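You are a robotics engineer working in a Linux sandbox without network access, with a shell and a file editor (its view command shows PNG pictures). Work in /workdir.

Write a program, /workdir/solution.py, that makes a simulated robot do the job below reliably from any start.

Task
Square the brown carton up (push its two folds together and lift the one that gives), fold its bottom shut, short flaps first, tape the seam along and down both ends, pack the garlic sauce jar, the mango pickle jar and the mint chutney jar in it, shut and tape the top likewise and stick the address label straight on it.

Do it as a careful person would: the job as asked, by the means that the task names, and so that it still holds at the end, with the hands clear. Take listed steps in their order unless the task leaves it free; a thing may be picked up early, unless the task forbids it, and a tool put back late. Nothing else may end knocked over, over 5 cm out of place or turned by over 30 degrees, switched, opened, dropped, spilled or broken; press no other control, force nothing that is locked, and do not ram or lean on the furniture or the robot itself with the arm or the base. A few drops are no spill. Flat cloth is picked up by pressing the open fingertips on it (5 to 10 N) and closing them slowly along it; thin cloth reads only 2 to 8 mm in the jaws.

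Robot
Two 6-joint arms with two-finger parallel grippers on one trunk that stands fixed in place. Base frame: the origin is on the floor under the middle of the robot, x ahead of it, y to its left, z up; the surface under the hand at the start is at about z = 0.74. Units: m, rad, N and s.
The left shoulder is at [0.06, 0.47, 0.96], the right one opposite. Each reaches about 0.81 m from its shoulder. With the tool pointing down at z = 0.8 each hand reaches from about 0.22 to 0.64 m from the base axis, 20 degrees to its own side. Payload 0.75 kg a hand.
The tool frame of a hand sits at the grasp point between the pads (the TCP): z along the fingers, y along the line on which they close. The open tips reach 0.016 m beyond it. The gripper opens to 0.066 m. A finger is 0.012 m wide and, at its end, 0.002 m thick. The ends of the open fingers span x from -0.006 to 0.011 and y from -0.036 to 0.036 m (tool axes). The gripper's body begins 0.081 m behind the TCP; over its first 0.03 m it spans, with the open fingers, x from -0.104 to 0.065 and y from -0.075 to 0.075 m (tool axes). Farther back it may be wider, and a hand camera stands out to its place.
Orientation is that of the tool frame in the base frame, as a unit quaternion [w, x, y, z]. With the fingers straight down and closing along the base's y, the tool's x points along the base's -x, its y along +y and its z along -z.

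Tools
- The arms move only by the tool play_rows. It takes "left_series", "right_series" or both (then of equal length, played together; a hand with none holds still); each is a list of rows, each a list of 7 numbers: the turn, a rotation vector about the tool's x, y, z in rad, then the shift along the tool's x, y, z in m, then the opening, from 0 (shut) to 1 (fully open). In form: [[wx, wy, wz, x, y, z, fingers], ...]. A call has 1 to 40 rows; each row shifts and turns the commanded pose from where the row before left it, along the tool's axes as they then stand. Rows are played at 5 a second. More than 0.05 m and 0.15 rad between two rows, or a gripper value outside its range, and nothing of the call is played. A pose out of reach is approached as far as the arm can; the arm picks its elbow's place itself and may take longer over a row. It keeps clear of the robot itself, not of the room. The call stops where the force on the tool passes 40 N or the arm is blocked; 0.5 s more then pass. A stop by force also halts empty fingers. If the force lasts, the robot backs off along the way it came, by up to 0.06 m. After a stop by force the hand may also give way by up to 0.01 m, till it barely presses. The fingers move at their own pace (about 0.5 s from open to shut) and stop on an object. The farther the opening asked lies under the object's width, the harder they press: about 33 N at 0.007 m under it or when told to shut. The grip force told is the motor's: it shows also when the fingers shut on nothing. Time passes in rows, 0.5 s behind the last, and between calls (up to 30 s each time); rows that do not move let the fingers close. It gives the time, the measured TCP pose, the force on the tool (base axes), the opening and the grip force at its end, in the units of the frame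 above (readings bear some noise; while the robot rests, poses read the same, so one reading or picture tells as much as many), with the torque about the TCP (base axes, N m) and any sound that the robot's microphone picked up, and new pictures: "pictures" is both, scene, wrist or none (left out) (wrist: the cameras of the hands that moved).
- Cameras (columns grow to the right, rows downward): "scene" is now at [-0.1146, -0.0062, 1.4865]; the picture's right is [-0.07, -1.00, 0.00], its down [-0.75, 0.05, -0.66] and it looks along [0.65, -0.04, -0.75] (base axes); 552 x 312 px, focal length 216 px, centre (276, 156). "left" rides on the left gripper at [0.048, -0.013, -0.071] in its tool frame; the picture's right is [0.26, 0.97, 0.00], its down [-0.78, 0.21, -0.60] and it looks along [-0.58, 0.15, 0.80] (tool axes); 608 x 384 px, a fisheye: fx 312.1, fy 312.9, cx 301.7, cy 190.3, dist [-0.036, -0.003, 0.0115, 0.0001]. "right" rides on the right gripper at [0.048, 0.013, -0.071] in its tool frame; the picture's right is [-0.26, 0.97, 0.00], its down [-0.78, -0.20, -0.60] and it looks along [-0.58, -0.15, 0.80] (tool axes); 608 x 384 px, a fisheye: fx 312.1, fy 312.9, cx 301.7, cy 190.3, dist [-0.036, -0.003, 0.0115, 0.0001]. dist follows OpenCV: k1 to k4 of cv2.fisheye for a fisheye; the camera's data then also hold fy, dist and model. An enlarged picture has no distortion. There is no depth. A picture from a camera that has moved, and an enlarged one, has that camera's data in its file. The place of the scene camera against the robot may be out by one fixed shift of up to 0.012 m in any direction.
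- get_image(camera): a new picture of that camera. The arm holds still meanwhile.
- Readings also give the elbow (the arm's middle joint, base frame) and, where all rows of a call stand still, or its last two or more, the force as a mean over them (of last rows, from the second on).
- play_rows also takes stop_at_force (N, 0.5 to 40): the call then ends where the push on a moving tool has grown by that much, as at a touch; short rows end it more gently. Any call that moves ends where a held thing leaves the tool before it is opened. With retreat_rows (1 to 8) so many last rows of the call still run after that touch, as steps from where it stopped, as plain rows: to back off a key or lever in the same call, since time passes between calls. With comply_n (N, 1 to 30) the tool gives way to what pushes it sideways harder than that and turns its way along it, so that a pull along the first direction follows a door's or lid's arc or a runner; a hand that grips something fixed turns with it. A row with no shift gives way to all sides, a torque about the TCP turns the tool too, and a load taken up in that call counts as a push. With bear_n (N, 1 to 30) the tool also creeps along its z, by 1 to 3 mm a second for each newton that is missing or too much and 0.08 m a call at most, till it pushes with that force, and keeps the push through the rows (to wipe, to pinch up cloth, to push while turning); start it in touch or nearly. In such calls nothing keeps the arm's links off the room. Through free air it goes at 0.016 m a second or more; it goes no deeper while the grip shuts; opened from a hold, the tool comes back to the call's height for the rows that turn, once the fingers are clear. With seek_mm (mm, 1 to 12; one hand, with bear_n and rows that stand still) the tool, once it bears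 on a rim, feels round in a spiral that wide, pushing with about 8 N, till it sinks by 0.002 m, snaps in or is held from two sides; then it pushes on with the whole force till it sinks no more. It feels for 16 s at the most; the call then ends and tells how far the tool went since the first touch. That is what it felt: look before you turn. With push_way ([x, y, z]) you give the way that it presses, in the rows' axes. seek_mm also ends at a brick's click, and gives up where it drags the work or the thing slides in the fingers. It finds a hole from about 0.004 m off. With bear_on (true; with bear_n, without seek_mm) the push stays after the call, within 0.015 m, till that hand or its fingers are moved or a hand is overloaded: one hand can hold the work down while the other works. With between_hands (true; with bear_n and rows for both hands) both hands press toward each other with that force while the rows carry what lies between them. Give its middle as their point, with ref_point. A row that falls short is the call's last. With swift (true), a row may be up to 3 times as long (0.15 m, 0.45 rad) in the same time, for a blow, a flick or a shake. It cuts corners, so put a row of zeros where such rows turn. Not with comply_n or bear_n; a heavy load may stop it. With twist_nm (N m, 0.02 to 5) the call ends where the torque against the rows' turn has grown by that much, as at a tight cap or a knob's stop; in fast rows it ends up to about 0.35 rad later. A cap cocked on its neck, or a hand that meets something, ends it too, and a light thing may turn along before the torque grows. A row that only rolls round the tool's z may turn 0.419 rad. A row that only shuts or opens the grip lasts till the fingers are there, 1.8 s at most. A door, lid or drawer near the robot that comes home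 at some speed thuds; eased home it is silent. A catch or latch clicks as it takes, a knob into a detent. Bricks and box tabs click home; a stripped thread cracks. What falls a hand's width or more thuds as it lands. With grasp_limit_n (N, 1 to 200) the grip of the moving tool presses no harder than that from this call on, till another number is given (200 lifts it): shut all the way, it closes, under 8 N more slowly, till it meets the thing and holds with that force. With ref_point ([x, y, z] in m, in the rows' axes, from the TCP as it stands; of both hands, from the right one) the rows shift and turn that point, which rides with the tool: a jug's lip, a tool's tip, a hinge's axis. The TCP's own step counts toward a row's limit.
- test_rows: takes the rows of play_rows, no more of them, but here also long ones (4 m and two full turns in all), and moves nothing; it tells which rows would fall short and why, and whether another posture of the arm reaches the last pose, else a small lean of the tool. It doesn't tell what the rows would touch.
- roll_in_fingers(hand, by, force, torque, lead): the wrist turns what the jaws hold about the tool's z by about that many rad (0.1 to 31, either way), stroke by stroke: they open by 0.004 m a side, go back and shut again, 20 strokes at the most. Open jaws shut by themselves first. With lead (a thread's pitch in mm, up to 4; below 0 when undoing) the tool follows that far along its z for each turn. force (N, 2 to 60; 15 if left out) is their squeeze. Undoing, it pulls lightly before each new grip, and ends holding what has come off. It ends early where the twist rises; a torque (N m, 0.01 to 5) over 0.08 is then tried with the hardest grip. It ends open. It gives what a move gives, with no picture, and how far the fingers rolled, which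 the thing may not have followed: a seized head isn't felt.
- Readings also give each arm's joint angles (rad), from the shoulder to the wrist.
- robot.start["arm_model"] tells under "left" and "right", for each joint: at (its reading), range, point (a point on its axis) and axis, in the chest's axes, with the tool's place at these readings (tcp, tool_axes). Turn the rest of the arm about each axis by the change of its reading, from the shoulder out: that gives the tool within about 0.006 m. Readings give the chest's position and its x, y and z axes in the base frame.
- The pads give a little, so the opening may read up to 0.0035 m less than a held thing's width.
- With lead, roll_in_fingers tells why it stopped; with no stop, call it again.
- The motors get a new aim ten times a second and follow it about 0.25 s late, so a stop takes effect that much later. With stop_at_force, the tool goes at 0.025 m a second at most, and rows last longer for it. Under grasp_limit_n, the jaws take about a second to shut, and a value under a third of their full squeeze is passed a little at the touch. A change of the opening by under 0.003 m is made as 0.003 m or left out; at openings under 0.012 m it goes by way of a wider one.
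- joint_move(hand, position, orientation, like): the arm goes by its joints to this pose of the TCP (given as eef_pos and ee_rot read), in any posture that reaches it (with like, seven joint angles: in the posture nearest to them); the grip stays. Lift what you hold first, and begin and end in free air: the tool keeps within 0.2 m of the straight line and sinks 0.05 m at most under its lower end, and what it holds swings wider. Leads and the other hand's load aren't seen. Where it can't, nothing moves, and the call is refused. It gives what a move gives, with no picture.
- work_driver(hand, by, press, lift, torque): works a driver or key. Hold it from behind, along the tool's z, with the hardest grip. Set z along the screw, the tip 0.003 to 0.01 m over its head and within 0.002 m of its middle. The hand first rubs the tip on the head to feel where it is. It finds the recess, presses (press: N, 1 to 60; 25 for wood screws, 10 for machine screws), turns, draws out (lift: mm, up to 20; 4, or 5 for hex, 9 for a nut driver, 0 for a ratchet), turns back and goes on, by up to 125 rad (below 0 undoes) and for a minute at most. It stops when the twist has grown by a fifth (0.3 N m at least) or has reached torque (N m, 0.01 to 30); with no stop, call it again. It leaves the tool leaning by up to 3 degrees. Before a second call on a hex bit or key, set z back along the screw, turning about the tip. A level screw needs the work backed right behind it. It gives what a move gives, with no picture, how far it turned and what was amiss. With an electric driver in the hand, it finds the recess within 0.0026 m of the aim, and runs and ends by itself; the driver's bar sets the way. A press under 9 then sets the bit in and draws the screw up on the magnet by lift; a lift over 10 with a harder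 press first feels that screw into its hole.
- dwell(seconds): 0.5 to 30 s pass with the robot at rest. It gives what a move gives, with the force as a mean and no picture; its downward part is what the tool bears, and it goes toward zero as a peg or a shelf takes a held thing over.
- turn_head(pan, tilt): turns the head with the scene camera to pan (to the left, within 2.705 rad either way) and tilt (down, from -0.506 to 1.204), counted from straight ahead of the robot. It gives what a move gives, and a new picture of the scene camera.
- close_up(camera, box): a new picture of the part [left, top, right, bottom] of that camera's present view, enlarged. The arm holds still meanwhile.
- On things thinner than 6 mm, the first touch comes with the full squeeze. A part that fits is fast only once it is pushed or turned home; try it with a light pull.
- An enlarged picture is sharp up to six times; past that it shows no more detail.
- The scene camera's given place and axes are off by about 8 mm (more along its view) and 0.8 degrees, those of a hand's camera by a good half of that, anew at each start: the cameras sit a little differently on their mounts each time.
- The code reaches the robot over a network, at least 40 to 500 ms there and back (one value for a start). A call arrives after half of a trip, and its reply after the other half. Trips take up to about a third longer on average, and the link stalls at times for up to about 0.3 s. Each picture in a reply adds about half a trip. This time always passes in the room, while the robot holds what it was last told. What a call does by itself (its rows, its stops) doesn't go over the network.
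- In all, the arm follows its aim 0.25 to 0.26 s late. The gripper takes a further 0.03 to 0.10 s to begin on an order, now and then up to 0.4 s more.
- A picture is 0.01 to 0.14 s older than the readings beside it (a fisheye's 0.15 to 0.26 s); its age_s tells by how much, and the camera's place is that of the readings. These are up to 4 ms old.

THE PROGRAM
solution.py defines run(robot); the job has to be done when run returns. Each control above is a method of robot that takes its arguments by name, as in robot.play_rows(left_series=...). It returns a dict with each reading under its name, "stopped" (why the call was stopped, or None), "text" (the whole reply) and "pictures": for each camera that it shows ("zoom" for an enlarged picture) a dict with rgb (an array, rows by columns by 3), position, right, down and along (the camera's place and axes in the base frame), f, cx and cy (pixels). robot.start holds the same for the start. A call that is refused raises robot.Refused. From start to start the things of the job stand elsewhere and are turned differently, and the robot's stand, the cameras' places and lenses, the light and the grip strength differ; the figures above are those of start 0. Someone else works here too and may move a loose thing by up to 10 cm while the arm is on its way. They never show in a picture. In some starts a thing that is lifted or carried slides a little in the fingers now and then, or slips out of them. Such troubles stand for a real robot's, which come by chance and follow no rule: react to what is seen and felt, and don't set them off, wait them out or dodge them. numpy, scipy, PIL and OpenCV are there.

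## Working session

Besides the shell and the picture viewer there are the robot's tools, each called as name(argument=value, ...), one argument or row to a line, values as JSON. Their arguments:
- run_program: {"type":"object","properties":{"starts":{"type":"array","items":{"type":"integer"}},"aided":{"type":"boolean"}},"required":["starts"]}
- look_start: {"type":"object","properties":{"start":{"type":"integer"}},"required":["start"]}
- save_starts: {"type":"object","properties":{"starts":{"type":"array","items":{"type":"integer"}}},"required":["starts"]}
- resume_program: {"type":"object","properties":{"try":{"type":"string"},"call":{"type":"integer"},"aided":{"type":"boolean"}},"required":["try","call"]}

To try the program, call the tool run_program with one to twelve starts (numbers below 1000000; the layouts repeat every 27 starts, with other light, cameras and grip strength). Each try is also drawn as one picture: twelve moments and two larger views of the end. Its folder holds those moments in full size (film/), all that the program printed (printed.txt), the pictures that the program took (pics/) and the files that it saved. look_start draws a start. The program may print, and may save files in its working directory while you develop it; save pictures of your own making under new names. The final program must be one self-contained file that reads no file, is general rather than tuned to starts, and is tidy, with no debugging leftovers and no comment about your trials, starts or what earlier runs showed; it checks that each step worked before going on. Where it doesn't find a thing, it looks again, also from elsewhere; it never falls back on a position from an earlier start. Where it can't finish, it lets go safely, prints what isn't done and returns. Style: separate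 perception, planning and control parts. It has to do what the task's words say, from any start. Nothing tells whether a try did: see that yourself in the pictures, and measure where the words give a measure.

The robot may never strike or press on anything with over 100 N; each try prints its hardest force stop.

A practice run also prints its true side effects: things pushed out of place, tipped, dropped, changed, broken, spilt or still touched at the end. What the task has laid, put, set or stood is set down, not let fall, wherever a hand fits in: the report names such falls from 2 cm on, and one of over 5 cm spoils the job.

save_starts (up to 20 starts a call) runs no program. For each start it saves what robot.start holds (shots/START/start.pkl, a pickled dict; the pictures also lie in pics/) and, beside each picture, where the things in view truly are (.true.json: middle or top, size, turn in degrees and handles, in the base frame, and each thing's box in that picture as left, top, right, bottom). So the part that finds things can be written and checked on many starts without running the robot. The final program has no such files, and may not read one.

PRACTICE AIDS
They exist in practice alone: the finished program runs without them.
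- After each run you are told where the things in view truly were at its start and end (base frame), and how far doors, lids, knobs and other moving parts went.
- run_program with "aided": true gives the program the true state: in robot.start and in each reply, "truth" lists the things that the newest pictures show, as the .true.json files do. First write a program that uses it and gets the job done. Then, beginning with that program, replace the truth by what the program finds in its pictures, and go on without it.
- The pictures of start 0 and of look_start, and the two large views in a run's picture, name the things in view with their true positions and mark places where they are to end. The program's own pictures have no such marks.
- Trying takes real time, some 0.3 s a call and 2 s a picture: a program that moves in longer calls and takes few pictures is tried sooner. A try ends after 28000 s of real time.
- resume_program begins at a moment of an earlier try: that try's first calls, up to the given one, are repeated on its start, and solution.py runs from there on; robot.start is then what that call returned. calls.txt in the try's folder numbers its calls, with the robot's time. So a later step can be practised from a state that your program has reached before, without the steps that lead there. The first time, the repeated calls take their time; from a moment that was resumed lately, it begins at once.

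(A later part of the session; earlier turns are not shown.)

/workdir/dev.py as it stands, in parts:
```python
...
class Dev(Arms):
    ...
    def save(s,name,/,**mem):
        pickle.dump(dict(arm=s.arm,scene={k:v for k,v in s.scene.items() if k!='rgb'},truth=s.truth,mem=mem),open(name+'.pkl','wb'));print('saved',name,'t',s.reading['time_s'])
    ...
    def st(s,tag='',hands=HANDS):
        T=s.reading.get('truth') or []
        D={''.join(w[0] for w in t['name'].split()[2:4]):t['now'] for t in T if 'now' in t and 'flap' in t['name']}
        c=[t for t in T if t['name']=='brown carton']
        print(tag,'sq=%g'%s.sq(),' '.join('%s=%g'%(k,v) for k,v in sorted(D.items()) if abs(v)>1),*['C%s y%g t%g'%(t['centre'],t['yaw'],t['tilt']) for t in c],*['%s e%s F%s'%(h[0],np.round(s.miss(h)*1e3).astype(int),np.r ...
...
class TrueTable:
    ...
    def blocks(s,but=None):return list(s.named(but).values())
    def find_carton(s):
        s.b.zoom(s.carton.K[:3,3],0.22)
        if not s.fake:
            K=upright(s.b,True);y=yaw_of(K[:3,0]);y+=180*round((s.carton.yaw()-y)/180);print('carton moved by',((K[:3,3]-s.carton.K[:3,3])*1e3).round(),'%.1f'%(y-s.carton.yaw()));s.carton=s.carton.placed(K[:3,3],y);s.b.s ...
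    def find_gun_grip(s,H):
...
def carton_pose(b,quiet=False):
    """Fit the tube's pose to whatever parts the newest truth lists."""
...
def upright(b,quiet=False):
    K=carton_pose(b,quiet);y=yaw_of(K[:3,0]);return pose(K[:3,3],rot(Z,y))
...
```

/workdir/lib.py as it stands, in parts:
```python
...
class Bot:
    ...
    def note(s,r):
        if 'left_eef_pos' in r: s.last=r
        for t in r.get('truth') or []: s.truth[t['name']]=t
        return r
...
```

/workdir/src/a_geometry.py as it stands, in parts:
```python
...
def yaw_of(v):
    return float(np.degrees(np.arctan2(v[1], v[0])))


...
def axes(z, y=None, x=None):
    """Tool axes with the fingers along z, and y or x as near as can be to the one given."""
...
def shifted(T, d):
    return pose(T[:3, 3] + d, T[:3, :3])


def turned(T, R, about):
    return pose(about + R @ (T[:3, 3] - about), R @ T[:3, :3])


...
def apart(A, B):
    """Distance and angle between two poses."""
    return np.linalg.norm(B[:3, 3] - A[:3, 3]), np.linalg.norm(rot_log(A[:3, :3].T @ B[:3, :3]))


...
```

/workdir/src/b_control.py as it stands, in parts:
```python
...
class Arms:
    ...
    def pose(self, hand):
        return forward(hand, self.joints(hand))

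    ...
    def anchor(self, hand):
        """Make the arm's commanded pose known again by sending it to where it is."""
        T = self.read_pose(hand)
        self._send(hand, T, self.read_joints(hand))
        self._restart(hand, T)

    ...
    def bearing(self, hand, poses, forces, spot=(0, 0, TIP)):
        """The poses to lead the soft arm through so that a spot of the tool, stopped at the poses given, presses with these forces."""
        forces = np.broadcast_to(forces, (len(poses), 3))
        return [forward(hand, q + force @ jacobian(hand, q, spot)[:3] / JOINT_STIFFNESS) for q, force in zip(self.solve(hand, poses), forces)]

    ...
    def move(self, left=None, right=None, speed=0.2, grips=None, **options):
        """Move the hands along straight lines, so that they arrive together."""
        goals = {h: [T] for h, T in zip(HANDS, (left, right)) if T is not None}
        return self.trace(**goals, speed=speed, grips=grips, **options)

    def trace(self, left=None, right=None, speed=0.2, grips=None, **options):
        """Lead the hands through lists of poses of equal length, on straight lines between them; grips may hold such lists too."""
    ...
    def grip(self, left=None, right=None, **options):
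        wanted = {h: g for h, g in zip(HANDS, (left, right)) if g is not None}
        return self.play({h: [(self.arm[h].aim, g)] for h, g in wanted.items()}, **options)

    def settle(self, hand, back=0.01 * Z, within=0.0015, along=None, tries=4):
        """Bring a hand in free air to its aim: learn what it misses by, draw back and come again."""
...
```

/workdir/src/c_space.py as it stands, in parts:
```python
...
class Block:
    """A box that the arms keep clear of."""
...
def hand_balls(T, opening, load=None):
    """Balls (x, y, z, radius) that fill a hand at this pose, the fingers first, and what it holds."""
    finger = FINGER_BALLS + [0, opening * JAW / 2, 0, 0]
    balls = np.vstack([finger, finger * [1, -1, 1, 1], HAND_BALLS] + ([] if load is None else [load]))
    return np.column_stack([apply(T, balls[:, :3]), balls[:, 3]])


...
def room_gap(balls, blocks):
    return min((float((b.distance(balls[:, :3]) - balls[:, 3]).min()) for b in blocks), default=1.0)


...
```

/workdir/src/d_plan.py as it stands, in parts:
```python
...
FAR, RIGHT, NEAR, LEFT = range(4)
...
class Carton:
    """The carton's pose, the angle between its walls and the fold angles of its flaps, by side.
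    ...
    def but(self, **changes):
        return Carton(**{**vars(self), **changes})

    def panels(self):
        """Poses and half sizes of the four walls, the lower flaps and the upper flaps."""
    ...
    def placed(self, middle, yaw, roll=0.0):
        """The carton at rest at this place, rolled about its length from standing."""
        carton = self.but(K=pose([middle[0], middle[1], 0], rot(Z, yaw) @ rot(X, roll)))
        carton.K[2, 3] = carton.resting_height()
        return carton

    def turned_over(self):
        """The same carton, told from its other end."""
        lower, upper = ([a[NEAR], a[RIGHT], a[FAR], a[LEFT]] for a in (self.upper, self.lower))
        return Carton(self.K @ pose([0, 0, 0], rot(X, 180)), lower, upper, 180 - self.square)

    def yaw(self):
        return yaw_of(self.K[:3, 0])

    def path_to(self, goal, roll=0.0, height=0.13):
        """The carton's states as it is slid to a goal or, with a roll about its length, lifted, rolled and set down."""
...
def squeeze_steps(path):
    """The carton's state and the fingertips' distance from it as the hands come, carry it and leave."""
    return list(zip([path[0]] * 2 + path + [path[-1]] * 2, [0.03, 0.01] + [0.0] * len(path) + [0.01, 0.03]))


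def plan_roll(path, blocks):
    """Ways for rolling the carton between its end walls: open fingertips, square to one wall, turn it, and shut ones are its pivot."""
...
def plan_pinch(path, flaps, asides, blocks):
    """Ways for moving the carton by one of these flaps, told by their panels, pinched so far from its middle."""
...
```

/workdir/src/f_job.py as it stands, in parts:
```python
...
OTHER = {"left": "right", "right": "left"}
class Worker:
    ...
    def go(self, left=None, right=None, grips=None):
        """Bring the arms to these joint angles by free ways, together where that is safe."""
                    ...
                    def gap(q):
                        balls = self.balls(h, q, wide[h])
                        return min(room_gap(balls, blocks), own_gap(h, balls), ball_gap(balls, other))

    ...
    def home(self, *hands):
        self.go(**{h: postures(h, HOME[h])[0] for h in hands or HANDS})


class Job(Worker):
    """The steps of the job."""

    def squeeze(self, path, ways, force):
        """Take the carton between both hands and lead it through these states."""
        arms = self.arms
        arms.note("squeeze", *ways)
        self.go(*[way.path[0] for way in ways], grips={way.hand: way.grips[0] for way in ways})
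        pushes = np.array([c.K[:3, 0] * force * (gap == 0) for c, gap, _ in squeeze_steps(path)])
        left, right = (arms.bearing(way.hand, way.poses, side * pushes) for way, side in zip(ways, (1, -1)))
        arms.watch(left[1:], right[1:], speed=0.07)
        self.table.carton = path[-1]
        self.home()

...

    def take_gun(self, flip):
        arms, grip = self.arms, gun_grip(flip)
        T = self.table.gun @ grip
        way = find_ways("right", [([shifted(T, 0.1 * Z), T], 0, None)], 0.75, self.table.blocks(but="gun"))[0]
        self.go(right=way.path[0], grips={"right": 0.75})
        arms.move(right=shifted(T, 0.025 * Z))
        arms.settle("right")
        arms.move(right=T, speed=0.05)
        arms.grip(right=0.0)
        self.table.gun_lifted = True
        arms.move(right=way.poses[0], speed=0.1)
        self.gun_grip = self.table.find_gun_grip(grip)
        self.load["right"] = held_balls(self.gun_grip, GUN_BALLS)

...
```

```bash
cd /workdir && cat tmp/reach8.py && cat solution.py && cat fake.py && cat last.sh && cat runs/070_start0/solution.py && cat tmp/exp_pop.py
```

```text
import sys
sys.path.insert(0,'/workdir')
from dev import *
from multiprocessing import Pool
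d=pickle.load(open('/workdir/runs/068_start0/taped.pkl','rb'))
class B: truth=d['truth'];robot=None
tab=TrueTable(B,None);blocks=tab.blocks();c=d['mem']['carton']
def f(a):
    goal=c.placed(a[:2],a[2],-90)
    try:w=plan_roll(c.path_to(goal,-90),blocks)
    except Trouble:return '.'
    u=plan_pinch(goal.path_to(c.placed((0.38,-0.06),-90,180),-90),[4+NEAR],(0,0.03),blocks)
    return '%s %.2f %s %.2f up %.2f'%(w[0].note,w[0].merit,w[1].note,w[1].merit,u[0].merit if u else -1)
if __name__=='__main__':
  with Pool(2) as P:
    for yaw in(-55,-65,-75):
        for x in(0.38,0.42,0.46):
            print(yaw,x,' | '.join(P.map(f,[(x,y,yaw) for y in(-0.08,-0.13,-0.18)])))
import sys
sys.path.insert(0,'/workdir')
from dev import *
def run(robot):
    b=Dev(robot,'/workdir/runs/069_start0/slid.pkl');tab=TrueTable(b,b.mem['carton']);j=Job(b,tab);tab.skip=('folded white t-shirt', 'folded orange t-shirt')
    first=True
    for tl,tr,gl,gr in((10,10,1,1),(20,20,1,1),(30,30,1,1),(15,15,0,1),(25,15,0,1),(35,15,0,1)):
        c=tab.carton;P={}
        for h,side,t in zip(HANDS,(-1,1),(tl,tr)):
            R=axes(lean(-side*c.K[:3,0],90-t),x=-Z);P[h]=[on_end_wall(c,side,(0,-0.005),R,g) for g in(0.025,0.008,0)]
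        if first:j.go(**{h:max(postures(h,P[h][0]),key=lambda q:ease(h,q)) for h in HANDS},grips={'left':gl,'right':gr});first=False
        else:b.move(**{h:P[h][0] for h in HANDS},grips={'left':gl,'right':gr},speed=0.1)
        b.move(**{h:P[h][1] for h in HANDS},speed=0.05);b.st(('near',tl,tr,gl,gr))
        f={'left':10*c.K[:3,0],'right':-10*c.K[:3,0]}
        at=lambda z,k=1:{h:b.bearing(h,[shifted(P[h][2],z*Z)],k*f[h])[0] for h in HANDS}
        b.move(**at(0),speed=0.04);b.st('  sq')
        b.move(**at(0.025),speed=0.04);b.st('  up')
        b.move(**at(0.0),speed=0.04);b.trace(**{h:P[h][1::-1] for h in HANDS},speed=0.05)
        if not tab.fake:tab.carton=c.placed(upright(b,True)[:3,3],b.truth['brown carton']['yaw'])
"""Kinematic dry run of solution.py: python3 fake.py START [state.pkl]"""
import sys,pickle,json,runpy,os
sys.path.insert(0,'/workdir')
from dev import *
class Fake:
    class Refused(Exception):pass
    def __init__(s,n,state=None):
        s.start=pickle.load(open(f'/workdir/shots/{n}/start.pkl','rb'));s.pics=s.start['pictures'];s.t=0;s.calls=0
        th={}
        for c in('left','right','scene'):
            for t in json.load(open(f'/workdir/shots/{n}/pics/000_{c}.true.json'))['things']:th[t['name']]=t
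        s.truth=list(th.values());s.start['truth']=s.truth
        s.q={h:np.array(s.start[h+'_joint angles'])[[0,1,3,4,5,6]] for h in HANDS};s.g={h:1 for h in HANDS}
        s.T={h:forward(h,s.q[h]) for h in HANDS};s.way={h:np.zeros(6) for h in HANDS};s.m=dict(s.q)
        if state:
            d=pickle.load(open(state,'rb'));s.truth=list(d['truth'].values());s.start['truth']=s.truth
            for h in HANDS:
                a=d['arm'][h];s.T[h]=a.command;s.q[h]=inverse(h,a.command,a.aim);s.g[h]=a.opening;s.m[h]=a.aim-getattr(a,'zero',0)
            s.start={**s.start,**s.reply()}
    def reply(s,**k):
        r=dict(time_s=round(s.t,1),stopped=None,text='',pictures={},truth=s.truth);s.calls+=1
        for h in HANDS:
            T=forward(h,s.m[h]);x,y,z,w=Rotation.from_matrix(T[:3,:3]).as_quat()
            r.update({h+'_eef_pos':list(T[:3,3]),h+'_ee_rot':[w,x,y,z],h+'_wrist_force':[0,0,0],h+'_torque':[0,0,0],h+'_finger_gap':s.g[h]*JAW,h+'_grasp_force':0,h+'_joint angles':list(np.insert(s.m[h],2,0))})
        r.update(k);return r
    def play_rows(s,left_series=None,right_series=None,**k):
        for h,rows in zip(HANDS,(left_series,right_series)):
            for r in rows or []:
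                assert len(rows)<=40 and np.linalg.norm(r[:3])<=0.15 and np.linalg.norm(r[3:6])<=0.05 and 0<=r[6]<=1,r
                s.T[h]=s.T[h]@pose(r[3:6],rot_exp(r[:3]));q=inverse(h,s.T[h],s.q[h])
                assert within_limits(q,0),(h,q)
                if np.abs(q-s.q[h]).max()>0.6:print('JUMP',h,s.q[h],q)
                s.q[h]=q;s.g[h]=r[6];sag,band=joint_lag(h,q);s.m[h]=np.clip(s.m[h],q+sag-band,q+sag+band)
        s.t+=0.2*len(left_series or right_series)+0.7
        return s.reply()
    def joint_move(s,hand,position,orientation,like=None):
        w,x,y,z=orientation;s.T[hand]=pose(position,Rotation.from_quat([x,y,z,w]).as_matrix());s.q[hand]=inverse(hand,s.T[hand],np.array(like)[[0,1,3,4,5,6]]);s.t+=0.9;return s.reply()
    def dwell(s,seconds):s.t+=seconds;return s.reply()
    def get_image(s,camera):
        c=dict(s.pics[camera])
        if camera!='scene':
            T0=forward(camera,np.array(pickle.load(open('/workdir/shots/0/start.pkl','rb'))[camera+'_joint angles'])[[0,1,3,4,5,6]]);c=dict(pickle.load(open('/workdir/shots/0/start.pkl','rb'))['pictures'][camera]);D=forward(camera,s.m[camera])@np.linalg.inv(T0)
            c['position']=apply(D,c['position'])
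            for k in('right','down','along'):c[k]=D[:3,:3]@c[k]
        return dict(pictures={camera:c},text='')
    def close_up(s,camera,box):
        assert box[0]<box[2] and box[1]<box[3],box
        return dict(pictures={'zoom':s.get_image(camera)['pictures'][camera]},text='')
    def turn_head(s,pan,tilt):return s.reply(pictures={'scene':s.pics['scene']})
if __name__=='__main__':
    f=Fake(int(sys.argv[1]),sys.argv[2] if len(sys.argv)>2 else None);os.chdir('/workdir/tmp')
    runpy.run_path('/workdir/solution.py')['run'](f);print('dry run ok: t=%.0f calls=%d'%(f.t,f.calls))
#!/bin/bash
# last.sh cols scale [pattern] : montage of the newest run's pictures
d=$(ls -d /workdir/runs/* | sort | tail -1)
rm -f /workdir/tmp/m.png; python3 /workdir/mont.py $1 $2 $(ls $d/pics/*.png | grep -v /000_ | grep -E "${3:-.}")
import sys
sys.path.insert(0,'/workdir')
from dev import *
def run(robot):
    b=Dev(robot,'/workdir/runs/069_start0/slid.pkl');tab=TrueTable(b,b.mem['carton']);j=Job(b,tab);tab.skip=('folded white t-shirt', 'folded orange t-shirt')
    first=True
    for tl,tr,gl,gr in((10,10,1,1),(20,20,1,1),(30,30,1,1),(15,15,0,1),(25,15,0,1),(35,15,0,1)):
        c=tab.carton;P={}
        for h,side,t in zip(HANDS,(-1,1),(tl,tr)):
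            R=axes(lean(-side*c.K[:3,0],90-t),x=-Z);P[h]=[on_end_wall(c,side,(0,-0.005),R,g) for g in(0.025,0.008,0)]
        if first:j.go(**{h:max(postures(h,P[h][0]),key=lambda q:ease(h,q)) for h in HANDS},grips={'left':gl,'right':gr});first=False
        else:b.move(**{h:P[h][0] for h in HANDS},grips={'left':gl,'right':gr},speed=0.1)
        b.move(**{h:P[h][1] for h in HANDS},speed=0.05);b.st(('near',tl,tr,gl,gr))
        f={'left':10*c.K[:3,0],'right':-10*c.K[:3,0]}
        at=lambda z,k=1:{h:b.bearing(h,[shifted(P[h][2],z*Z)],k*f[h])[0] for h in HANDS}
        b.move(**at(0),speed=0.04);b.st('  sq')
        b.move(**at(0.025),speed=0.04);b.st('  up')
        b.move(**at(0.0),speed=0.04);b.trace(**{h:P[h][1::-1] for h in HANDS},speed=0.05)
        if not tab.fake:tab.carton=c.placed(upright(b,True)[:3,3],b.truth['brown carton']['yaw'])
import sys
sys.path.insert(0,'/workdir')
from dev import *
def run(robot):
    b=Dev(robot)
    C,u,a=b.cframe()
    A=C-0.105*u;F=C+0.245*u
    RL=lambda t:axes(lean(u,t),x=-u);RR=lambda t:axes(lean(-u,t),y=-u)
    SL=[-0.006,0,TIP];SR=[0.0,-0.033,TIP]
    L=lambda d,z,t=12:put(SL,A+d*u+z*Z,RL(t));R=lambda d,z,t=20:put(SR,F-d*u+z*Z,RR(t))
    dist=lambda:np.linalg.norm(apply(b.pose('left'),SL)-apply(b.pose('right'),SR))
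    b.goto(L(-0.012,0.15),R(-0.012,0.15),grips={'left':0.4})
    b.move(L(-0.012,0.02),R(-0.012,0.02));b.st('down')
    b.move(L(-0.012,-0.003),R(-0.012,-0.007),speed=0.04);b.st('touch')
    zl=apply(b.pose('left'),SL)[2]-0.74;zr=apply(b.pose('right'),SR)[2]-0.74;print(zl,zr)
    b.move(left=L(-0.012,zl-0.002),right=R(-0.012,zr+0.02),speed=0.1)
    b.move(right=R(-0.01,zr+0.0087),speed=0.03);b.st('h')
    b.settle('right',along=Z,within=0.001);b.st('settled')
    b.rest('right');print('z',apply(b.pose('right'),SR)[2]-0.74-zr)
    b.move(left=L(0.02,zl-0.002),speed=0.03);b.st('slid d=%.4f'%dist());print('z',apply(b.pose('right'),SR)[2]-0.74-zr)
    b.rest('left')
    b.pic('left');b.pic('right')
    for d,z in ((0.0,0.012),(0.008,0.016),(0.016,0.02),(0.024,0.025),(0.032,0.03),(0.04,0.03)):
        b.move(right=R(d,zr+z),speed=0.03)
        b.st('in %g d=%.4f'%(d,dist()))
        if b.sq()>5 or b.halted:break
    b.zoom(C+0.07*u,0.3);b.pic('left');b.pic('right')
    b.save('popped',C=C,u=u,zl=zl,zr=zr)
```

```bash
cd /workdir && cat runs/035_start0/solution.py; echo ------; cat runs/042_start0/solution.py; echo ------; cat runs/055_start0/solution.py; echo -----; cat runs/068_start0/solution.py
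```

```text
import sys
sys.path.insert(0,'/workdir')
from dev import *
def run(robot):
    b=Dev(robot,'/workdir/runs/022_start0/popped.pkl')
    u=b.mem['u'];zl=b.mem['zl'];zr=b.mem['zr']
    RL=lambda t:axes(lean(u,t),x=-u);RR=lambda t:axes(lean(-u,t),y=-u)
    SL=[-0.006,0,TIP];SR=[0.0,-0.033,TIP]
    dist=lambda:np.linalg.norm(apply(b.pose('left'),SL)-apply(b.pose('right'),SR))
    A=apply(b.pose('left'),SL);F=apply(b.pose('right'),SR);v=level(F-A);print(dist(),v,u)
    err=dist()-0.349
    def both(th,ph,pre,shift,up):
        t,p=np.radians([th,ph])
        D=A+(0.21+shift)*v+Z*up
        a=D+0.21*(-np.cos(p)*v+np.sin(p)*Z);c=D+0.14*(np.cos(t-p)*v+np.sin(t-p)*Z)+Z*(zr-zl+0.003)
        c=c+(pre-err)*unit(a-c)
        return put(SL,a,RL(np.clip(th-ph-36,12,88))),put(SR,c,RR(max(20,ph+15)))
    last=np.array([10,0,0.02,0,0])
    for goal in ((25,0,0.016,0,0),(45,10,0.012,0,0.01),(70,22,0.006,0.02,0.01),(95,30,0.005,0.05,0.01),(123,36,0.008,0.07,0.01),(137,38,0.008,0.07,0.01),(125,30,0.008,0.07,0.01),(110,15,0.005,0.08,0.002),(104,6,0.003,0.08,0.0),(98,4,0.003,0.08,0.0),(92,4,0.003,0.08,0.0),(86,3,0.003,0.08,0.0),(80,3,0.003,0.08,0.0),(74,3,0.003,0.08,0.0),(68,3,0.003,0.08,0.0)):
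        P=[both(*(last+(np.array(goal)-last)*k/5)) for k in range(1,6)];last=np.array(goal)
        b.follow(left=[p[0] for p in P],right=[p[1] for p in P])
        b.st('%s d=%.4f'%(goal,dist()))
        if goal[0]==137:b.take(robot.dwell(seconds=15))
    b.zoom(A+0.18*v+0.1*Z,0.35)
    b.move(left=shifted(b.aim('left'),-0.02*v),right=shifted(b.aim('right'),0.03*v+0.03*Z),speed=0.04);b.st('off')
    b.move(left=shifted(b.aim('left'),-0.03*v+0.15*Z),right=shifted(b.aim('right'),0.05*v+0.1*Z));b.st('up')
    b.zoom(A+0.18*v+0.1*Z,0.35)
    b.take(robot.dwell(seconds=5));b.st('later')
    for k,t in b.truth.items():
        if 'carton' in k:print(k[13:],t.get('centre',t.get('top')),t.get('pivot'),t.get('now'))
    b.save('squared')
------
import sys
sys.path.insert(0,'/workdir')
from dev import *
def run(robot):
    b=Dev(robot,'/workdir/runs/035_start0/squared.pkl');tab=TrueTable(b);w=Worker(b,tab)
    b.pic('scene');b.take(robot.dwell(seconds=0.5))
    K=tab.find()
    R=rot(Z,-70)@rot(X,180)
    E=pose([0.41,-0.12,resting_height(R,FLAP,FLAP)],R)
    path = turning_path(K,E,-90,FLAP,FLAP)
    ways=plan_pinch(path,-1,-1,FLAP,FLAP,tab.blocks(),None)
    print([(x.hand,x.note,round(x.merit,2)) for x in ways[:6]]);way=ways[0];h=way.hand
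    w.home("left");w.go(**{h:way.path[0]},grips={h:1.0})
    def rep(t):
        b.zoom(K[:3,3]+0.03*Z,0.3);b.take(robot.dwell(seconds=0.5));b.st(t);carton_pose(b)
    b.trace(**{h:way.poses[1:2]},speed=0.1);b.grip(**{h:0});rep('pinched');print(b.gap(h))
    b.trace(**{h:way.poses[2:3]},speed=0.1);rep('lifted')
    b.trace(**{h:way.poses[3:6]},speed=0.15);rep('half')
    b.trace(**{h:way.poses[6:-2]},speed=0.15);rep('rolled')
    b.trace(**{h:way.poses[-2:-1]},speed=0.05);rep('down')
    b.grip(**{h:1});b.trace(**{h:way.poses[-1:]},speed=0.1);rep('free')
    tab.find();w.home();rep('home')
    b.save('stood')
------
import sys
sys.path.insert(0,'/workdir')
from dev import *
def run(robot):
    global upright
    if type(robot).__name__=='Fake':upright=lambda b:pose([0.4065,-0.073,0.861],rot(Z,-79))
    b=Dev(robot,'/workdir/runs/042_start0/stood.pkl');cal0(b);tab=TrueTable(b);w=Worker(b,tab)
    tab.K=K=pose([0.4085,-0.0708,0.861],rot(Z,-80));lid=Lid(K);B=tab.blocks()
    def rep(t,z=True):
        if z:b.zoom(K[:3,3]+0.05*Z,0.22)
        b.take(robot.dwell(seconds=0.5));b.st(t)
    A=[0,15,30,45,60,75,90,102]
    work=[lid.blocks([0,a,0,a]) for a in [0]+A]
    ways={h:find_ways(h,[(lid.fold(s,A,0*Y,f),0,f) for f in(1,-1)],0.8,B,work) for h,s in(('left',LEFT),('right',RIGHT))}
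    l,r=pair_ways(ways['left'],ways['right'])
    w.go(l.path[0],r.path[0],grips={'left':0.8,'right':0.8})
    b.trace(l.poses[1:],r.poses[1:],speed=0.06);rep('shorts')
    b.trace(l.poses[-2:-5:-1],r.poses[-2:-5:-1]);b.move(*[shifted(x.poses[-4],0.08*Z) for x in(l,r)]);rep('up')
    tab.K=K=upright(b);lids={'right':Lid(K),'left':Lid(K@pose([0,0,0],rot(Z,180)))}
    ways={h:[] for h in HANDS}
    for h,lid in lids.items():
        for f in(1,-1):
            for t in(33,38):
                P,G,TH=lid.hook(f,t);ways[h]+=find_ways(h,[(P,0,(f,t))],G,B,[lid.blocks([a,60 if i<2 else 90,a,90]) for i,a in enumerate(TH)])
        ways[h].sort(key=lambda w:-w.merit);best(ways[h],h)
    l,r=pair_ways(ways['left'],ways['right'])
    w.go(l.path[0],r.path[0],grips={'left':1.0,'right':1.0})
    for h in HANDS:b.settle(h)
    for i in range(1,9):
        b.trace(l.poses[i:i+1],r.poses[i:i+1],grips={'left':l.grips[i:i+1],'right':r.grips[i:i+1]},speed=0.05);rep(i,i in(2,8))
        if i==5:
            print(b.insist({'left':l.poses[5],'right':r.poses[5]},{'left':K[:3,1],'right':-K[:3,1]}));rep('insist');b.save('hooked')
    tab.K=K=upright(b);lids={'right':Lid(K),'left':Lid(K@pose([0,0,0],rot(Z,180)))}
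    ways={h:[] for h in HANDS}
    for h,lid in lids.items():
        for f,t,y in itertools.product((1,-1),(35,45),(15,30)):
            P,TH=lid.shut(f,t,y);ways[h]+=find_ways(h,[(P,0,(f,t,y))],0.0,B,[lid.blocks([a,90,a,90]) for a in TH])
        ways[h].sort(key=lambda w:-w.merit);best(ways[h],h)
    l,r=pair_ways(ways['left'],ways['right'])
    w.go(l.path[0],r.path[0],grips={'left':0.0,'right':0.0})
    for h in HANDS:b.settle(h)
    for i in range(1,8):
        b.trace(l.poses[i:i+1],r.poses[i:i+1],speed=0.05);rep(i,i in(2,6,7))
    w.home();rep('home');upright(b)
    b.save('longs')
-----
import sys
sys.path.insert(0,'/workdir')
from dev import *
def run(robot):
    b=Dev(robot,'/workdir/runs/067_start0/cross.pkl');tab=TrueTable(b,b.mem['carton']);j=Job(b,tab);tab.gun_lifted=True
    j.gun_grip=b.mem['H'];j.load['right']=held_balls(j.gun_grip,GUN_BALLS)
    for h in HANDS:b.anchor(h)
    b.move(left=shifted(b.aim('left'),0.06*Z),speed=0.06);j.home('left');j.return_gun();j.home('right');tab.find_carton();K=tab.carton.K
    b.save('taped',carton=tab.carton)
    for h,s in(('left',-1),('right',1)):
        P=apply(K,[s*0.109,0,0.02]);T=campose(h,P+K[:3,:3]@[s*0.15,0.1*(s<0)-0.06*(s>0),0.16],P)
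        j.go(**{h:postures(h,T)[0]});wzoom(b,h,P,0.1)
```

```bash
cd /workdir && python3 - <<'E'
s=open('src/f_job.py').read()
a=s.index('    def squeeze(self, path');b=s.index('    def take_gun')
s=s[:a]+'''    def roll_over(self, path, ways, force=10.0):
        """Take the carton between both hands and lead it through these states."""
        arms = self.arms
        arms.note("roll", *ways)
        self.go(*[way.path[0] for way in ways], grips={way.hand: way.grips[0] for way in ways})
        pushes = np.array([c.K[:3, 0] * force * (gap == 0) for c, gap in squeeze_steps(path)])
        left, right = (arms.bearing(way.hand, way.poses, side * pushes) for way, side in zip(ways, (1, -1)))
        arms.watch(left[1:], right[1:], speed=0.07)
        self.table.carton = path[-1]
        self.home()
        self.table.find_carton()

    def carry(self, path, way):
        """Pinch a flap and lead the carton through these states."""
        arms, hand = self.arms, way.hand
        arms.note("carry", way)
        self.home(OTHER[hand])
        self.go(**{hand: way.path[0]}, grips={hand: way.grips[0]})
        arms.settle(hand)
        arms.move(**{hand: way.poses[1]}, speed=0.08)
        arms.grip(**{hand: 0.0})
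        arms.st("pinched %.4f" % arms.gap(hand))
        arms.trace(**{hand: [shifted(T, 0.004 * Z) for T in way.poses[1:-1]]}, speed=0.12)
        arms.move(**{hand: way.poses[-2]}, speed=0.05)
        arms.st("down")
        arms.grip(**{hand: way.grips[0]})
        arms.move(**{hand: way.poses[-1]}, speed=0.1)
        self.table.carton = path[-1]
        self.home(hand)
        self.table.find_carton()

'''+s[b:]
open('src/f_job.py','w').write(s)
s=open('dev.py').read()
s=s.replace("""            K=upright(s.b,True);y=yaw_of(K[:3,0]);y+=180*round((s.carton.yaw()-y)/180);print('carton moved by',((K[:3,3]-s.carton.K[:3,3])*1e3).round(),'%.1f'%(y-s.carton.yaw()));s.carton=s.carton.placed(K[:3,3],y);s.b.st('   ',[])""",
"""            K=carton_pose(s.b,True);K=min([K@pose([0,0,0],R) for R in(np.eye(3),rot(X,180),rot(Y,180),rot(Z,180))],key=lambda T:apart(T,s.carton.K)[1])
            print('carton moved by',((K[:3,3]-s.carton.K[:3,3])*1e3).round(),'yaw %.1f turn %.1f'%(yaw_of(K[:3,0])-s.carton.yaw(),np.degrees(apart(K,s.carton.K)[1])));s.carton=s.carton.but(K=K);s.b.st('   ',[])""")
open('dev.py','w').write(s)
E
cat > solution.py <<'E'
import sys
sys.path.insert(0,'/workdir')
from dev import *
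def run(robot):
    b=Dev(robot,'/workdir/runs/068_start0/taped.pkl');tab=TrueTable(b,b.mem['carton']);j=Job(b,tab);tab.skip=('folded white t-shirt', 'folded orange t-shirt')
    for h in HANDS:b.anchor(h)
    j.home();b.chunk=2
    c=tab.carton;print(c.lower,c.upper,c.square,c.K)
    path=c.path_to(c.placed((0.43,-0.14),-60,-90),-90)
    j.roll_over(path,plan_roll(path,tab.blocks()))
    b.save('rolled',carton=tab.carton)
    c=tab.carton
    path=c.path_to(c.placed((0.38,-0.06),-90,180),-90)
    j.carry(path,plan_pinch(path,[4+NEAR],(0,),tab.blocks())[0])
    tab.carton=tab.carton.turned_over()
    b.save('upright',carton=tab.carton)
E
python3 fake.py 0 runs/068_start0/taped.pkl; tail -5 runs/068_start0/calls.txt
```

```text
(0, 0, 0, 0) (90, 90, 90, 90) 90.0 [[ 0.7481  0.6636  0.      0.4017]
 [-0.6636  0.7481  0.     -0.1191]
 [ 0.      0.      1.      0.861 ]
 [ 0.      0.      0.      1.    ]]
roll [((180, 8), -0.0), ((60, 0, 1), 0.97)]
0 sq=87.6 bb=90.3 bt=1.2 fb=90.2 lb=90 rb=90 C[0.352, -0.171, 0.861] y-42 t90 l e[0 0 0] F[0 0 0] r e[0 0 0] F[0 0 0]
2 sq=87.6 bb=90.3 bt=1.2 fb=90.2 lb=90 rb=90 C[0.352, -0.171, 0.861] y-42 t90 l e[0 0 0] F[0 0 0] r e[1 0 1] F[0 0 0]
4 sq=87.6 bb=90.3 bt=1.2 fb=90.2 lb=90 rb=90 C[0.352, -0.171, 0.861] y-42 t90 l e[0 0 0] F[0 0 0] r e[0 0 0] F[0 0 0]
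6 sq=87.6 bb=90.3 bt=1.2 fb=90.2 lb=90 rb=90 C[0.352, -0.171, 0.861] y-42 t90 l e[0 0 0] F[0 0 0] r e[0 0 0] F[0 0 0]
8 sq=87.6 bb=90.3 bt=1.2 fb=90.2 lb=90 rb=90 C[0.352, -0.171, 0.861] y-42 t90 l e[0 0 0] F[0 0 0] r e[ 0  0 -1] F[0 0 0]
10 sq=87.6 bb=90.3 bt=1.2 fb=90.2 lb=90 rb=90 C[0.352, -0.171, 0.861] y-42 t90 l e[0 0 0] F[0 0 0] r e[0 0 0] F[0 0 0]
12 sq=87.6 bb=90.3 bt=1.2 fb=90.2 lb=90 rb=90 C[0.352, -0.171, 0.861] y-42 t90 l e[0 0 0] F[0 0 0] r e[0 0 0] F[0 0 0]
saved rolled t 26.2
carry [((6, 45, 1, 0), 0.68)]
pinched 0.0000 sq=87.6 bb=90.3 bt=1.2 fb=90.2 lb=90 rb=90 C[0.352, -0.171, 0.861] y-42 t90 l e[0 0 0] F[0 0 0] r e[0 0 0] F[0 0 0]
down sq=87.6 bb=90.3 bt=1.2 fb=90.2 lb=90 rb=90 C[0.352, -0.171, 0.861] y-42 t90 l e[0 0 0] F[0 0 0] r e[0 0 0] F[0 0 0]
saved upright t 46.9
dry run ok: t=47 calls=22
201 367.4 s get_image
202 367.6 s close_up
203 371.8 s play_rows
204 371.9 s get_image
205 372.2 s close_up
```

resume_program(
  try="068_start0",
  call=199,
  aided=true,
)

```text
start 0: the program ran to its end; ended at 414 s after 24 calls; force stops 0; side effects: none; picture: runs/071_start0/film.png
truly, at the start (base frame, m): brown carton middle [0.442, -0.068, 0.742], turned -69.0 degrees; garlic sauce jar middle [0.42, 0.348, 0.782], turned -90.0 degrees; brown carton inside top [0.401, -0.085, 0.813], turned -69.0 degrees; mango pickle jar middle [0.42, 0.268, 0.782], turned -90.0 degrees; mint chutney jar middle [0.42, 0.188, 0.782], turned -90.0 degrees; address label middle [0.56, 0.224, 0.815], turned -101.0 degrees; brown carton left bottom flap middle [0.353, -0.066, 0.748], turned to 0.0 degrees (shut 90.0, open 0.0); brown carton front bottom flap middle [0.362, -0.1, 0.742], turned to 0.0 degrees (shut 90.0, open 0.0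); brown carton left wall middle [0.429, -0.036, 0.748], turned to 2.0 degrees (shut 90.0, open 0.0); brown carton left top flap middle [0.506, -0.006, 0.748], turned to 0.0 degrees (shut 90.0, open 0.0); brown carton front top flap middle [0.523, -0.037, 0.742], turned to 0.0 degrees (shut 90.0, open 0.0); brown carton back bottom flap middle [0.413, -0.23, 0.751], turned to 0.0 degrees (shut 90.0, open 0.0); brown carton back wall middle [0.493, -0.199, 0.751], turned to 178.0 degrees (shut 90.0, open 0.0); preserves board middle [0.42, 0.268, 0.744], turned -90.0 degrees; brown carton back top flap middle [0.574, -0.167, 0.751], turned to 0.0 degrees (shut 90.0, open 0.0); label feeder middle [0.592, 0.217, 0.777], turned -101.0 degrees
truly, at the end (base frame, m): brown carton middle [0.45, -0.059, 0.792], turned -90.0 degrees; garlic sauce jar middle [0.42, 0.348, 0.782], turned -90.0 degrees; brown carton inside top [0.378, -0.059, 0.748], turned -90.0 degrees; mango pickle jar middle [0.42, 0.268, 0.782], turned -90.0 degrees; mint chutney jar middle [0.42, 0.188, 0.782], turned -90.0 degrees; address label middle [0.56, 0.224, 0.815], turned -101.0 degrees; striped tea towel middle [0.016, 0.63, 0.987], its own corners [[0.157, 0.637, 0.862], [-0.118, 0.643, 0.861], [-0.118, 0.621, 0.87], [0.156, 0.625, 0.869]], 6% lying open; brown carton right top flap middle [0.378, -0.168, 0.875], turned to -0.0 degrees (shut 90.0, open 0.0); brown carton right wall middle [0.378, -0.168, 0.792], turned to 87.6 degrees (shut 90.0, open 0.0); preserves board middle [0.42, 0.268, 0.744], turned -90.0 degrees; red tape gun middle [0.486, -0.479, 0.769], turned 13.0 degrees; brown carton back top flap middle [0.307, -0.064, 0.879], turned to 1.2 degrees (shut 90.0, open 0.0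); brown carton left top flap middle [0.378, 0.045, 0.875], turned to 0.0 degrees (shut 90.0, open 0.0)
truly, parts that move: brown carton left bottom flap turns from 90 (shut) to 0 (open) degrees: 0 at the start, 0 to 90 on the way, 89.8 at the end; brown carton front bottom flap turns from 90 (shut) to 0 (open) degrees: 0 at the start, 0 to 90.2 on the way, 90.2 at the end; brown carton left wall turns from 90 (shut) to 0 (open) degrees: 2 at the start, 2 to 87.6 on the way, 87.6 at the end; brown carton left top flap turns from 90 (shut) to 0 (open) degrees: 0 at the start, 0 to 0 on the way, 0 at the end; brown carton front top flap turns from 90 (shut) to 0 (open) degrees: 0 at the start, -0.2 to 4.2 on the way, -0.2 at the end; brown carton back bottom flap turns from 90 (shut) to 0 (open) degrees: 0 at the start, 0 to 90.3 on the way, 90.1 at the end; brown carton back wall turns from 90 (shut) to 0 (open) degrees: 178 at the start, 92.4 to 178 on the way, 92.4 at the end; brown carton back top flap turns from 90 (shut) to 0 (open) degrees: 0 at the start, 0 to 1.3 on the way, 1.2 at the end
(0, 0, 0, 0) (90, 90, 90, 90) 90.0 [[ 0.7481  0.6636  0.      0.4017]
 [-0.6636  0.7481  0.     -0.1191]
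 [ 0.      0.      1.      0.861 ]
 [ 0.      0.      0.      1.    ]]
roll [((180, 8), -0.0), ((60, 0, 1), 0.97)]
0 sq=87.6 bb=90.3 fb=90.2 lb=90 rb=90 C[0.356, -0.171, 0.861] y-39 t90 l e[-4  0  0] F[-8 18  6] r e[ 6 -5  1] F[25  5 -3]
2 sq=87.6 bb=90.3 fb=90.2 lb=90 rb=90 C[0.358, -0.171, 0.9] y-43 t103 l e[-2  0 -2] F[ -1 -10 -10] r e[ 6 -7  2] F[24  5 -2]
4 sq=87.6 bb=90.3 fb=90.2 lb=89.9 rb=89.9 C[0.369, -0.167, 0.934] y-50 t129 l e[-2  0 -3] F[ 2 -9 -9] r e[ 5 -8 -1] F[21  2 -2]
6 sq=87.6 bb=90.2 fb=90.2 lb=89.9 rb=89.9 C[0.391, -0.158, 0.935] y-56 t154 l e[-2 -1 -3] F[-8 14  7] r e[ 5 -9 -1] F[ 6 -2  5]
8 sq=87.6 bb=90.2 fb=90.2 lb=89.9 rb=89.9 C[0.425, -0.144, 0.937] y-61 t178 l e[ 0  2 -2] F[-11  13   6] r e[ 4 -8 -2] F[14 -1  3]
10 sq=87.6 bb=90.2 bt=1.3 fb=90.2 lb=89.9 rb=89.9 C[0.426, -0.142, 0.885] y-60 t180 l e[ 2 -1  7] F[ 5 -8 -8] r e[-1 -1  1] F[-19  -5   1]
12 sq=87.6 bb=90.2 bt=1.3 fb=90.2 lb=89.9 rb=89.9 C[0.426, -0.142, 0.885] y-60 t180 l e[1 0 2] F[  6 -10 -11] r e[-2 -1  1] F[-20  -4   0]
carton moved by [-2. -4. -0.] yaw -0.2 turn 0.3
    sq=87.6 bt=1.3 fb=90.2 rb=89.9 C[0.426, -0.142, 0.885] y-60 t180
saved rolled t 390.8
carry [((6, 45, 1, 0), 0.68)]
pinched 0.0030 sq=87.6 bb=90.2 bt=1.3 fb=90.2 ft=4.2 lb=89.9 C[0.426, -0.142, 0.885] y-60 t180 l e[-3  2  0] F[ 4 -2  0] r e[ 0 -1 -3] F[-6 -5  6]
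down sq=87.6 bb=90.2 bt=1.2 fb=90.2 lb=89.8 C[0.45, -0.059, 0.792] y-90 t90 l e[-3  2  0] F[ 2 -2  0] r e[ 0 -1  3] F[ 6  2 10]
carton moved by [-2. -2. -2.] yaw -0.1 turn 0.3
    sq=87.6 bt=1.2 C[0.45, -0.059, 0.792] y-90 t90
saved upright t 413.6
```

```bash
cd /workdir
cat > tmp/pack1.py <<'E'
import sys
sys.path.insert(0,'/workdir')
from dev import *
c=Carton(np.eye(4),SHUT,OPEN).placed((0,0),0)
P,Hf=c.panels();B=[Block(T,2*h) for T,h in zip(P[[0,1,2,3,8,9,10,11]],Hf[[0,1,2,3,8,9,10,11]])]
print(c.K[2,3],P[8,2,3]+FLAP/2,P[5,2,3],P[4,2,3])
extra=np.array([[x,y,-0.088,0.011] for x in(-0.009,0.009) for y in(-0.065,0.065)])
def gap(x,y,phi,lam,dz,tilt=0):
    R=rot(Z,phi)@axes(-Z,x=X)@rot(Y,lam)
    T=pose([x,y,0.7474+0.066-dz],R)
    T=turned(T,rot(Y,-tilt),np.array([x,y,0.7474]))
    balls=hand_balls(T,0.9,extra)
    top=0.915
    g=[]
    for k in np.arange(0,0.1,0.01):g.append(room_gap(balls+[0,0,k,0],B))
    return min(g)
for dz in (0.021,0.008):
  print('dz',dz)
  for x,y in((0,0),(0,0.03),(0.045,0),(0.045,0.02),(0.045,0.035),(0.052,0.03),(0.06,0.03)):
    r=sorted([(round(gap(x,y,p,l,dz),4),p,l) for p in range(0,360,10) for l in range(-40,41,10)],reverse=True)
    print((x,y),r[:6])
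E
python3 tmp/pack1.py
```

```text
0.79235 0.91335 0.74555 0.74185
dz 0.021
(0, 0) [(-0.0018, 330, 0), (-0.0018, 210, 0), (-0.0018, 150, 0), (-0.0018, 30, 0), (-0.0047, 310, -10), (-0.0047, 230, -10)]
(0, 0.03) [(0.0056, 310, -30), (0.0056, 230, -30), (0.0004, 300, -30), (0.0004, 240, -30), (-0.0006, 320, -30), (-0.0006, 220, -30)]
(0.045, 0) [(-0.0045, 330, 0), (-0.0045, 30, 0), (-0.0057, 230, -10), (-0.0057, 130, -10), (-0.0063, 340, 0), (-0.0063, 20, 0)]
(0.045, 0.02) [(0.0009, 220, -20), (-0.0025, 230, -30), (-0.0032, 230, -20), (-0.0032, 210, -30), (-0.0032, 30, 30), (-0.0041, 220, -30)]
(0.045, 0.035) [(0.0013, 240, -30), (0.0006, 230, -30), (-0.0004, 250, -30), (-0.0022, 220, -40), (-0.0056, 220, -30), (-0.0058, 40, 30)]
(0.052, 0.03) [(0.0056, 230, -30), (0.0004, 240, -30), (-0.0006, 220, -30), (-0.0029, 210, -40), (-0.0029, 30, 40), (-0.0034, 220, -40)]
(0.06, 0.03) [(0.0044, 230, -30), (-0.0006, 220, -30), (-0.0029, 210, -40), (-0.0029, 30, 40), (-0.0034, 220, -40), (-0.0042, 240, -30)]
dz 0.008
(0, 0) [(-0.0014, 310, -10), (-0.0014, 230, -10), (-0.0014, 130, -10), (-0.0014, 50, -10), (-0.0018, 330, 0), (-0.0018, 210, 0)]
(0, 0.03) [(0.0064, 300, -30), (0.0064, 240, -30), (0.0056, 310, -30), (0.0056, 230, -30), (0.0022, 290, -30), (0.0022, 250, -30)]
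(0.045, 0) [(-0.0014, 230, -10), (-0.0014, 130, -10), (-0.0045, 330, 0), (-0.0045, 30, 0), (-0.006, 240, -10), (-0.006, 120, -10)]
(0.045, 0.02) [(0.0061, 230, -20), (0.0035, 240, -20), (0.0031, 220, -20), (-0.0025, 230, -30), (-0.0032, 210, -30), (-0.0032, 30, 30)]
(0.045, 0.035) [(0.0071, 240, -30), (0.0006, 230, -30), (0.0003, 250, -30), (-0.0004, 240, -20), (-0.0022, 220, -40), (-0.0047, 250, -20)]
(0.052, 0.03) [(0.0056, 230, -30), (0.0038, 240, -30), (-0.0004, 230, -20), (-0.0006, 220, -30), (-0.0016, 220, -40), (-0.0029, 210, -40)]
(0.06, 0.03) [(0.0044, 230, -30), (-0.0006, 220, -30), (-0.0016, 220, -40), (-0.0019, 230, -20), (-0.0029, 210, -40), (-0.0029, 30, 40)]
```

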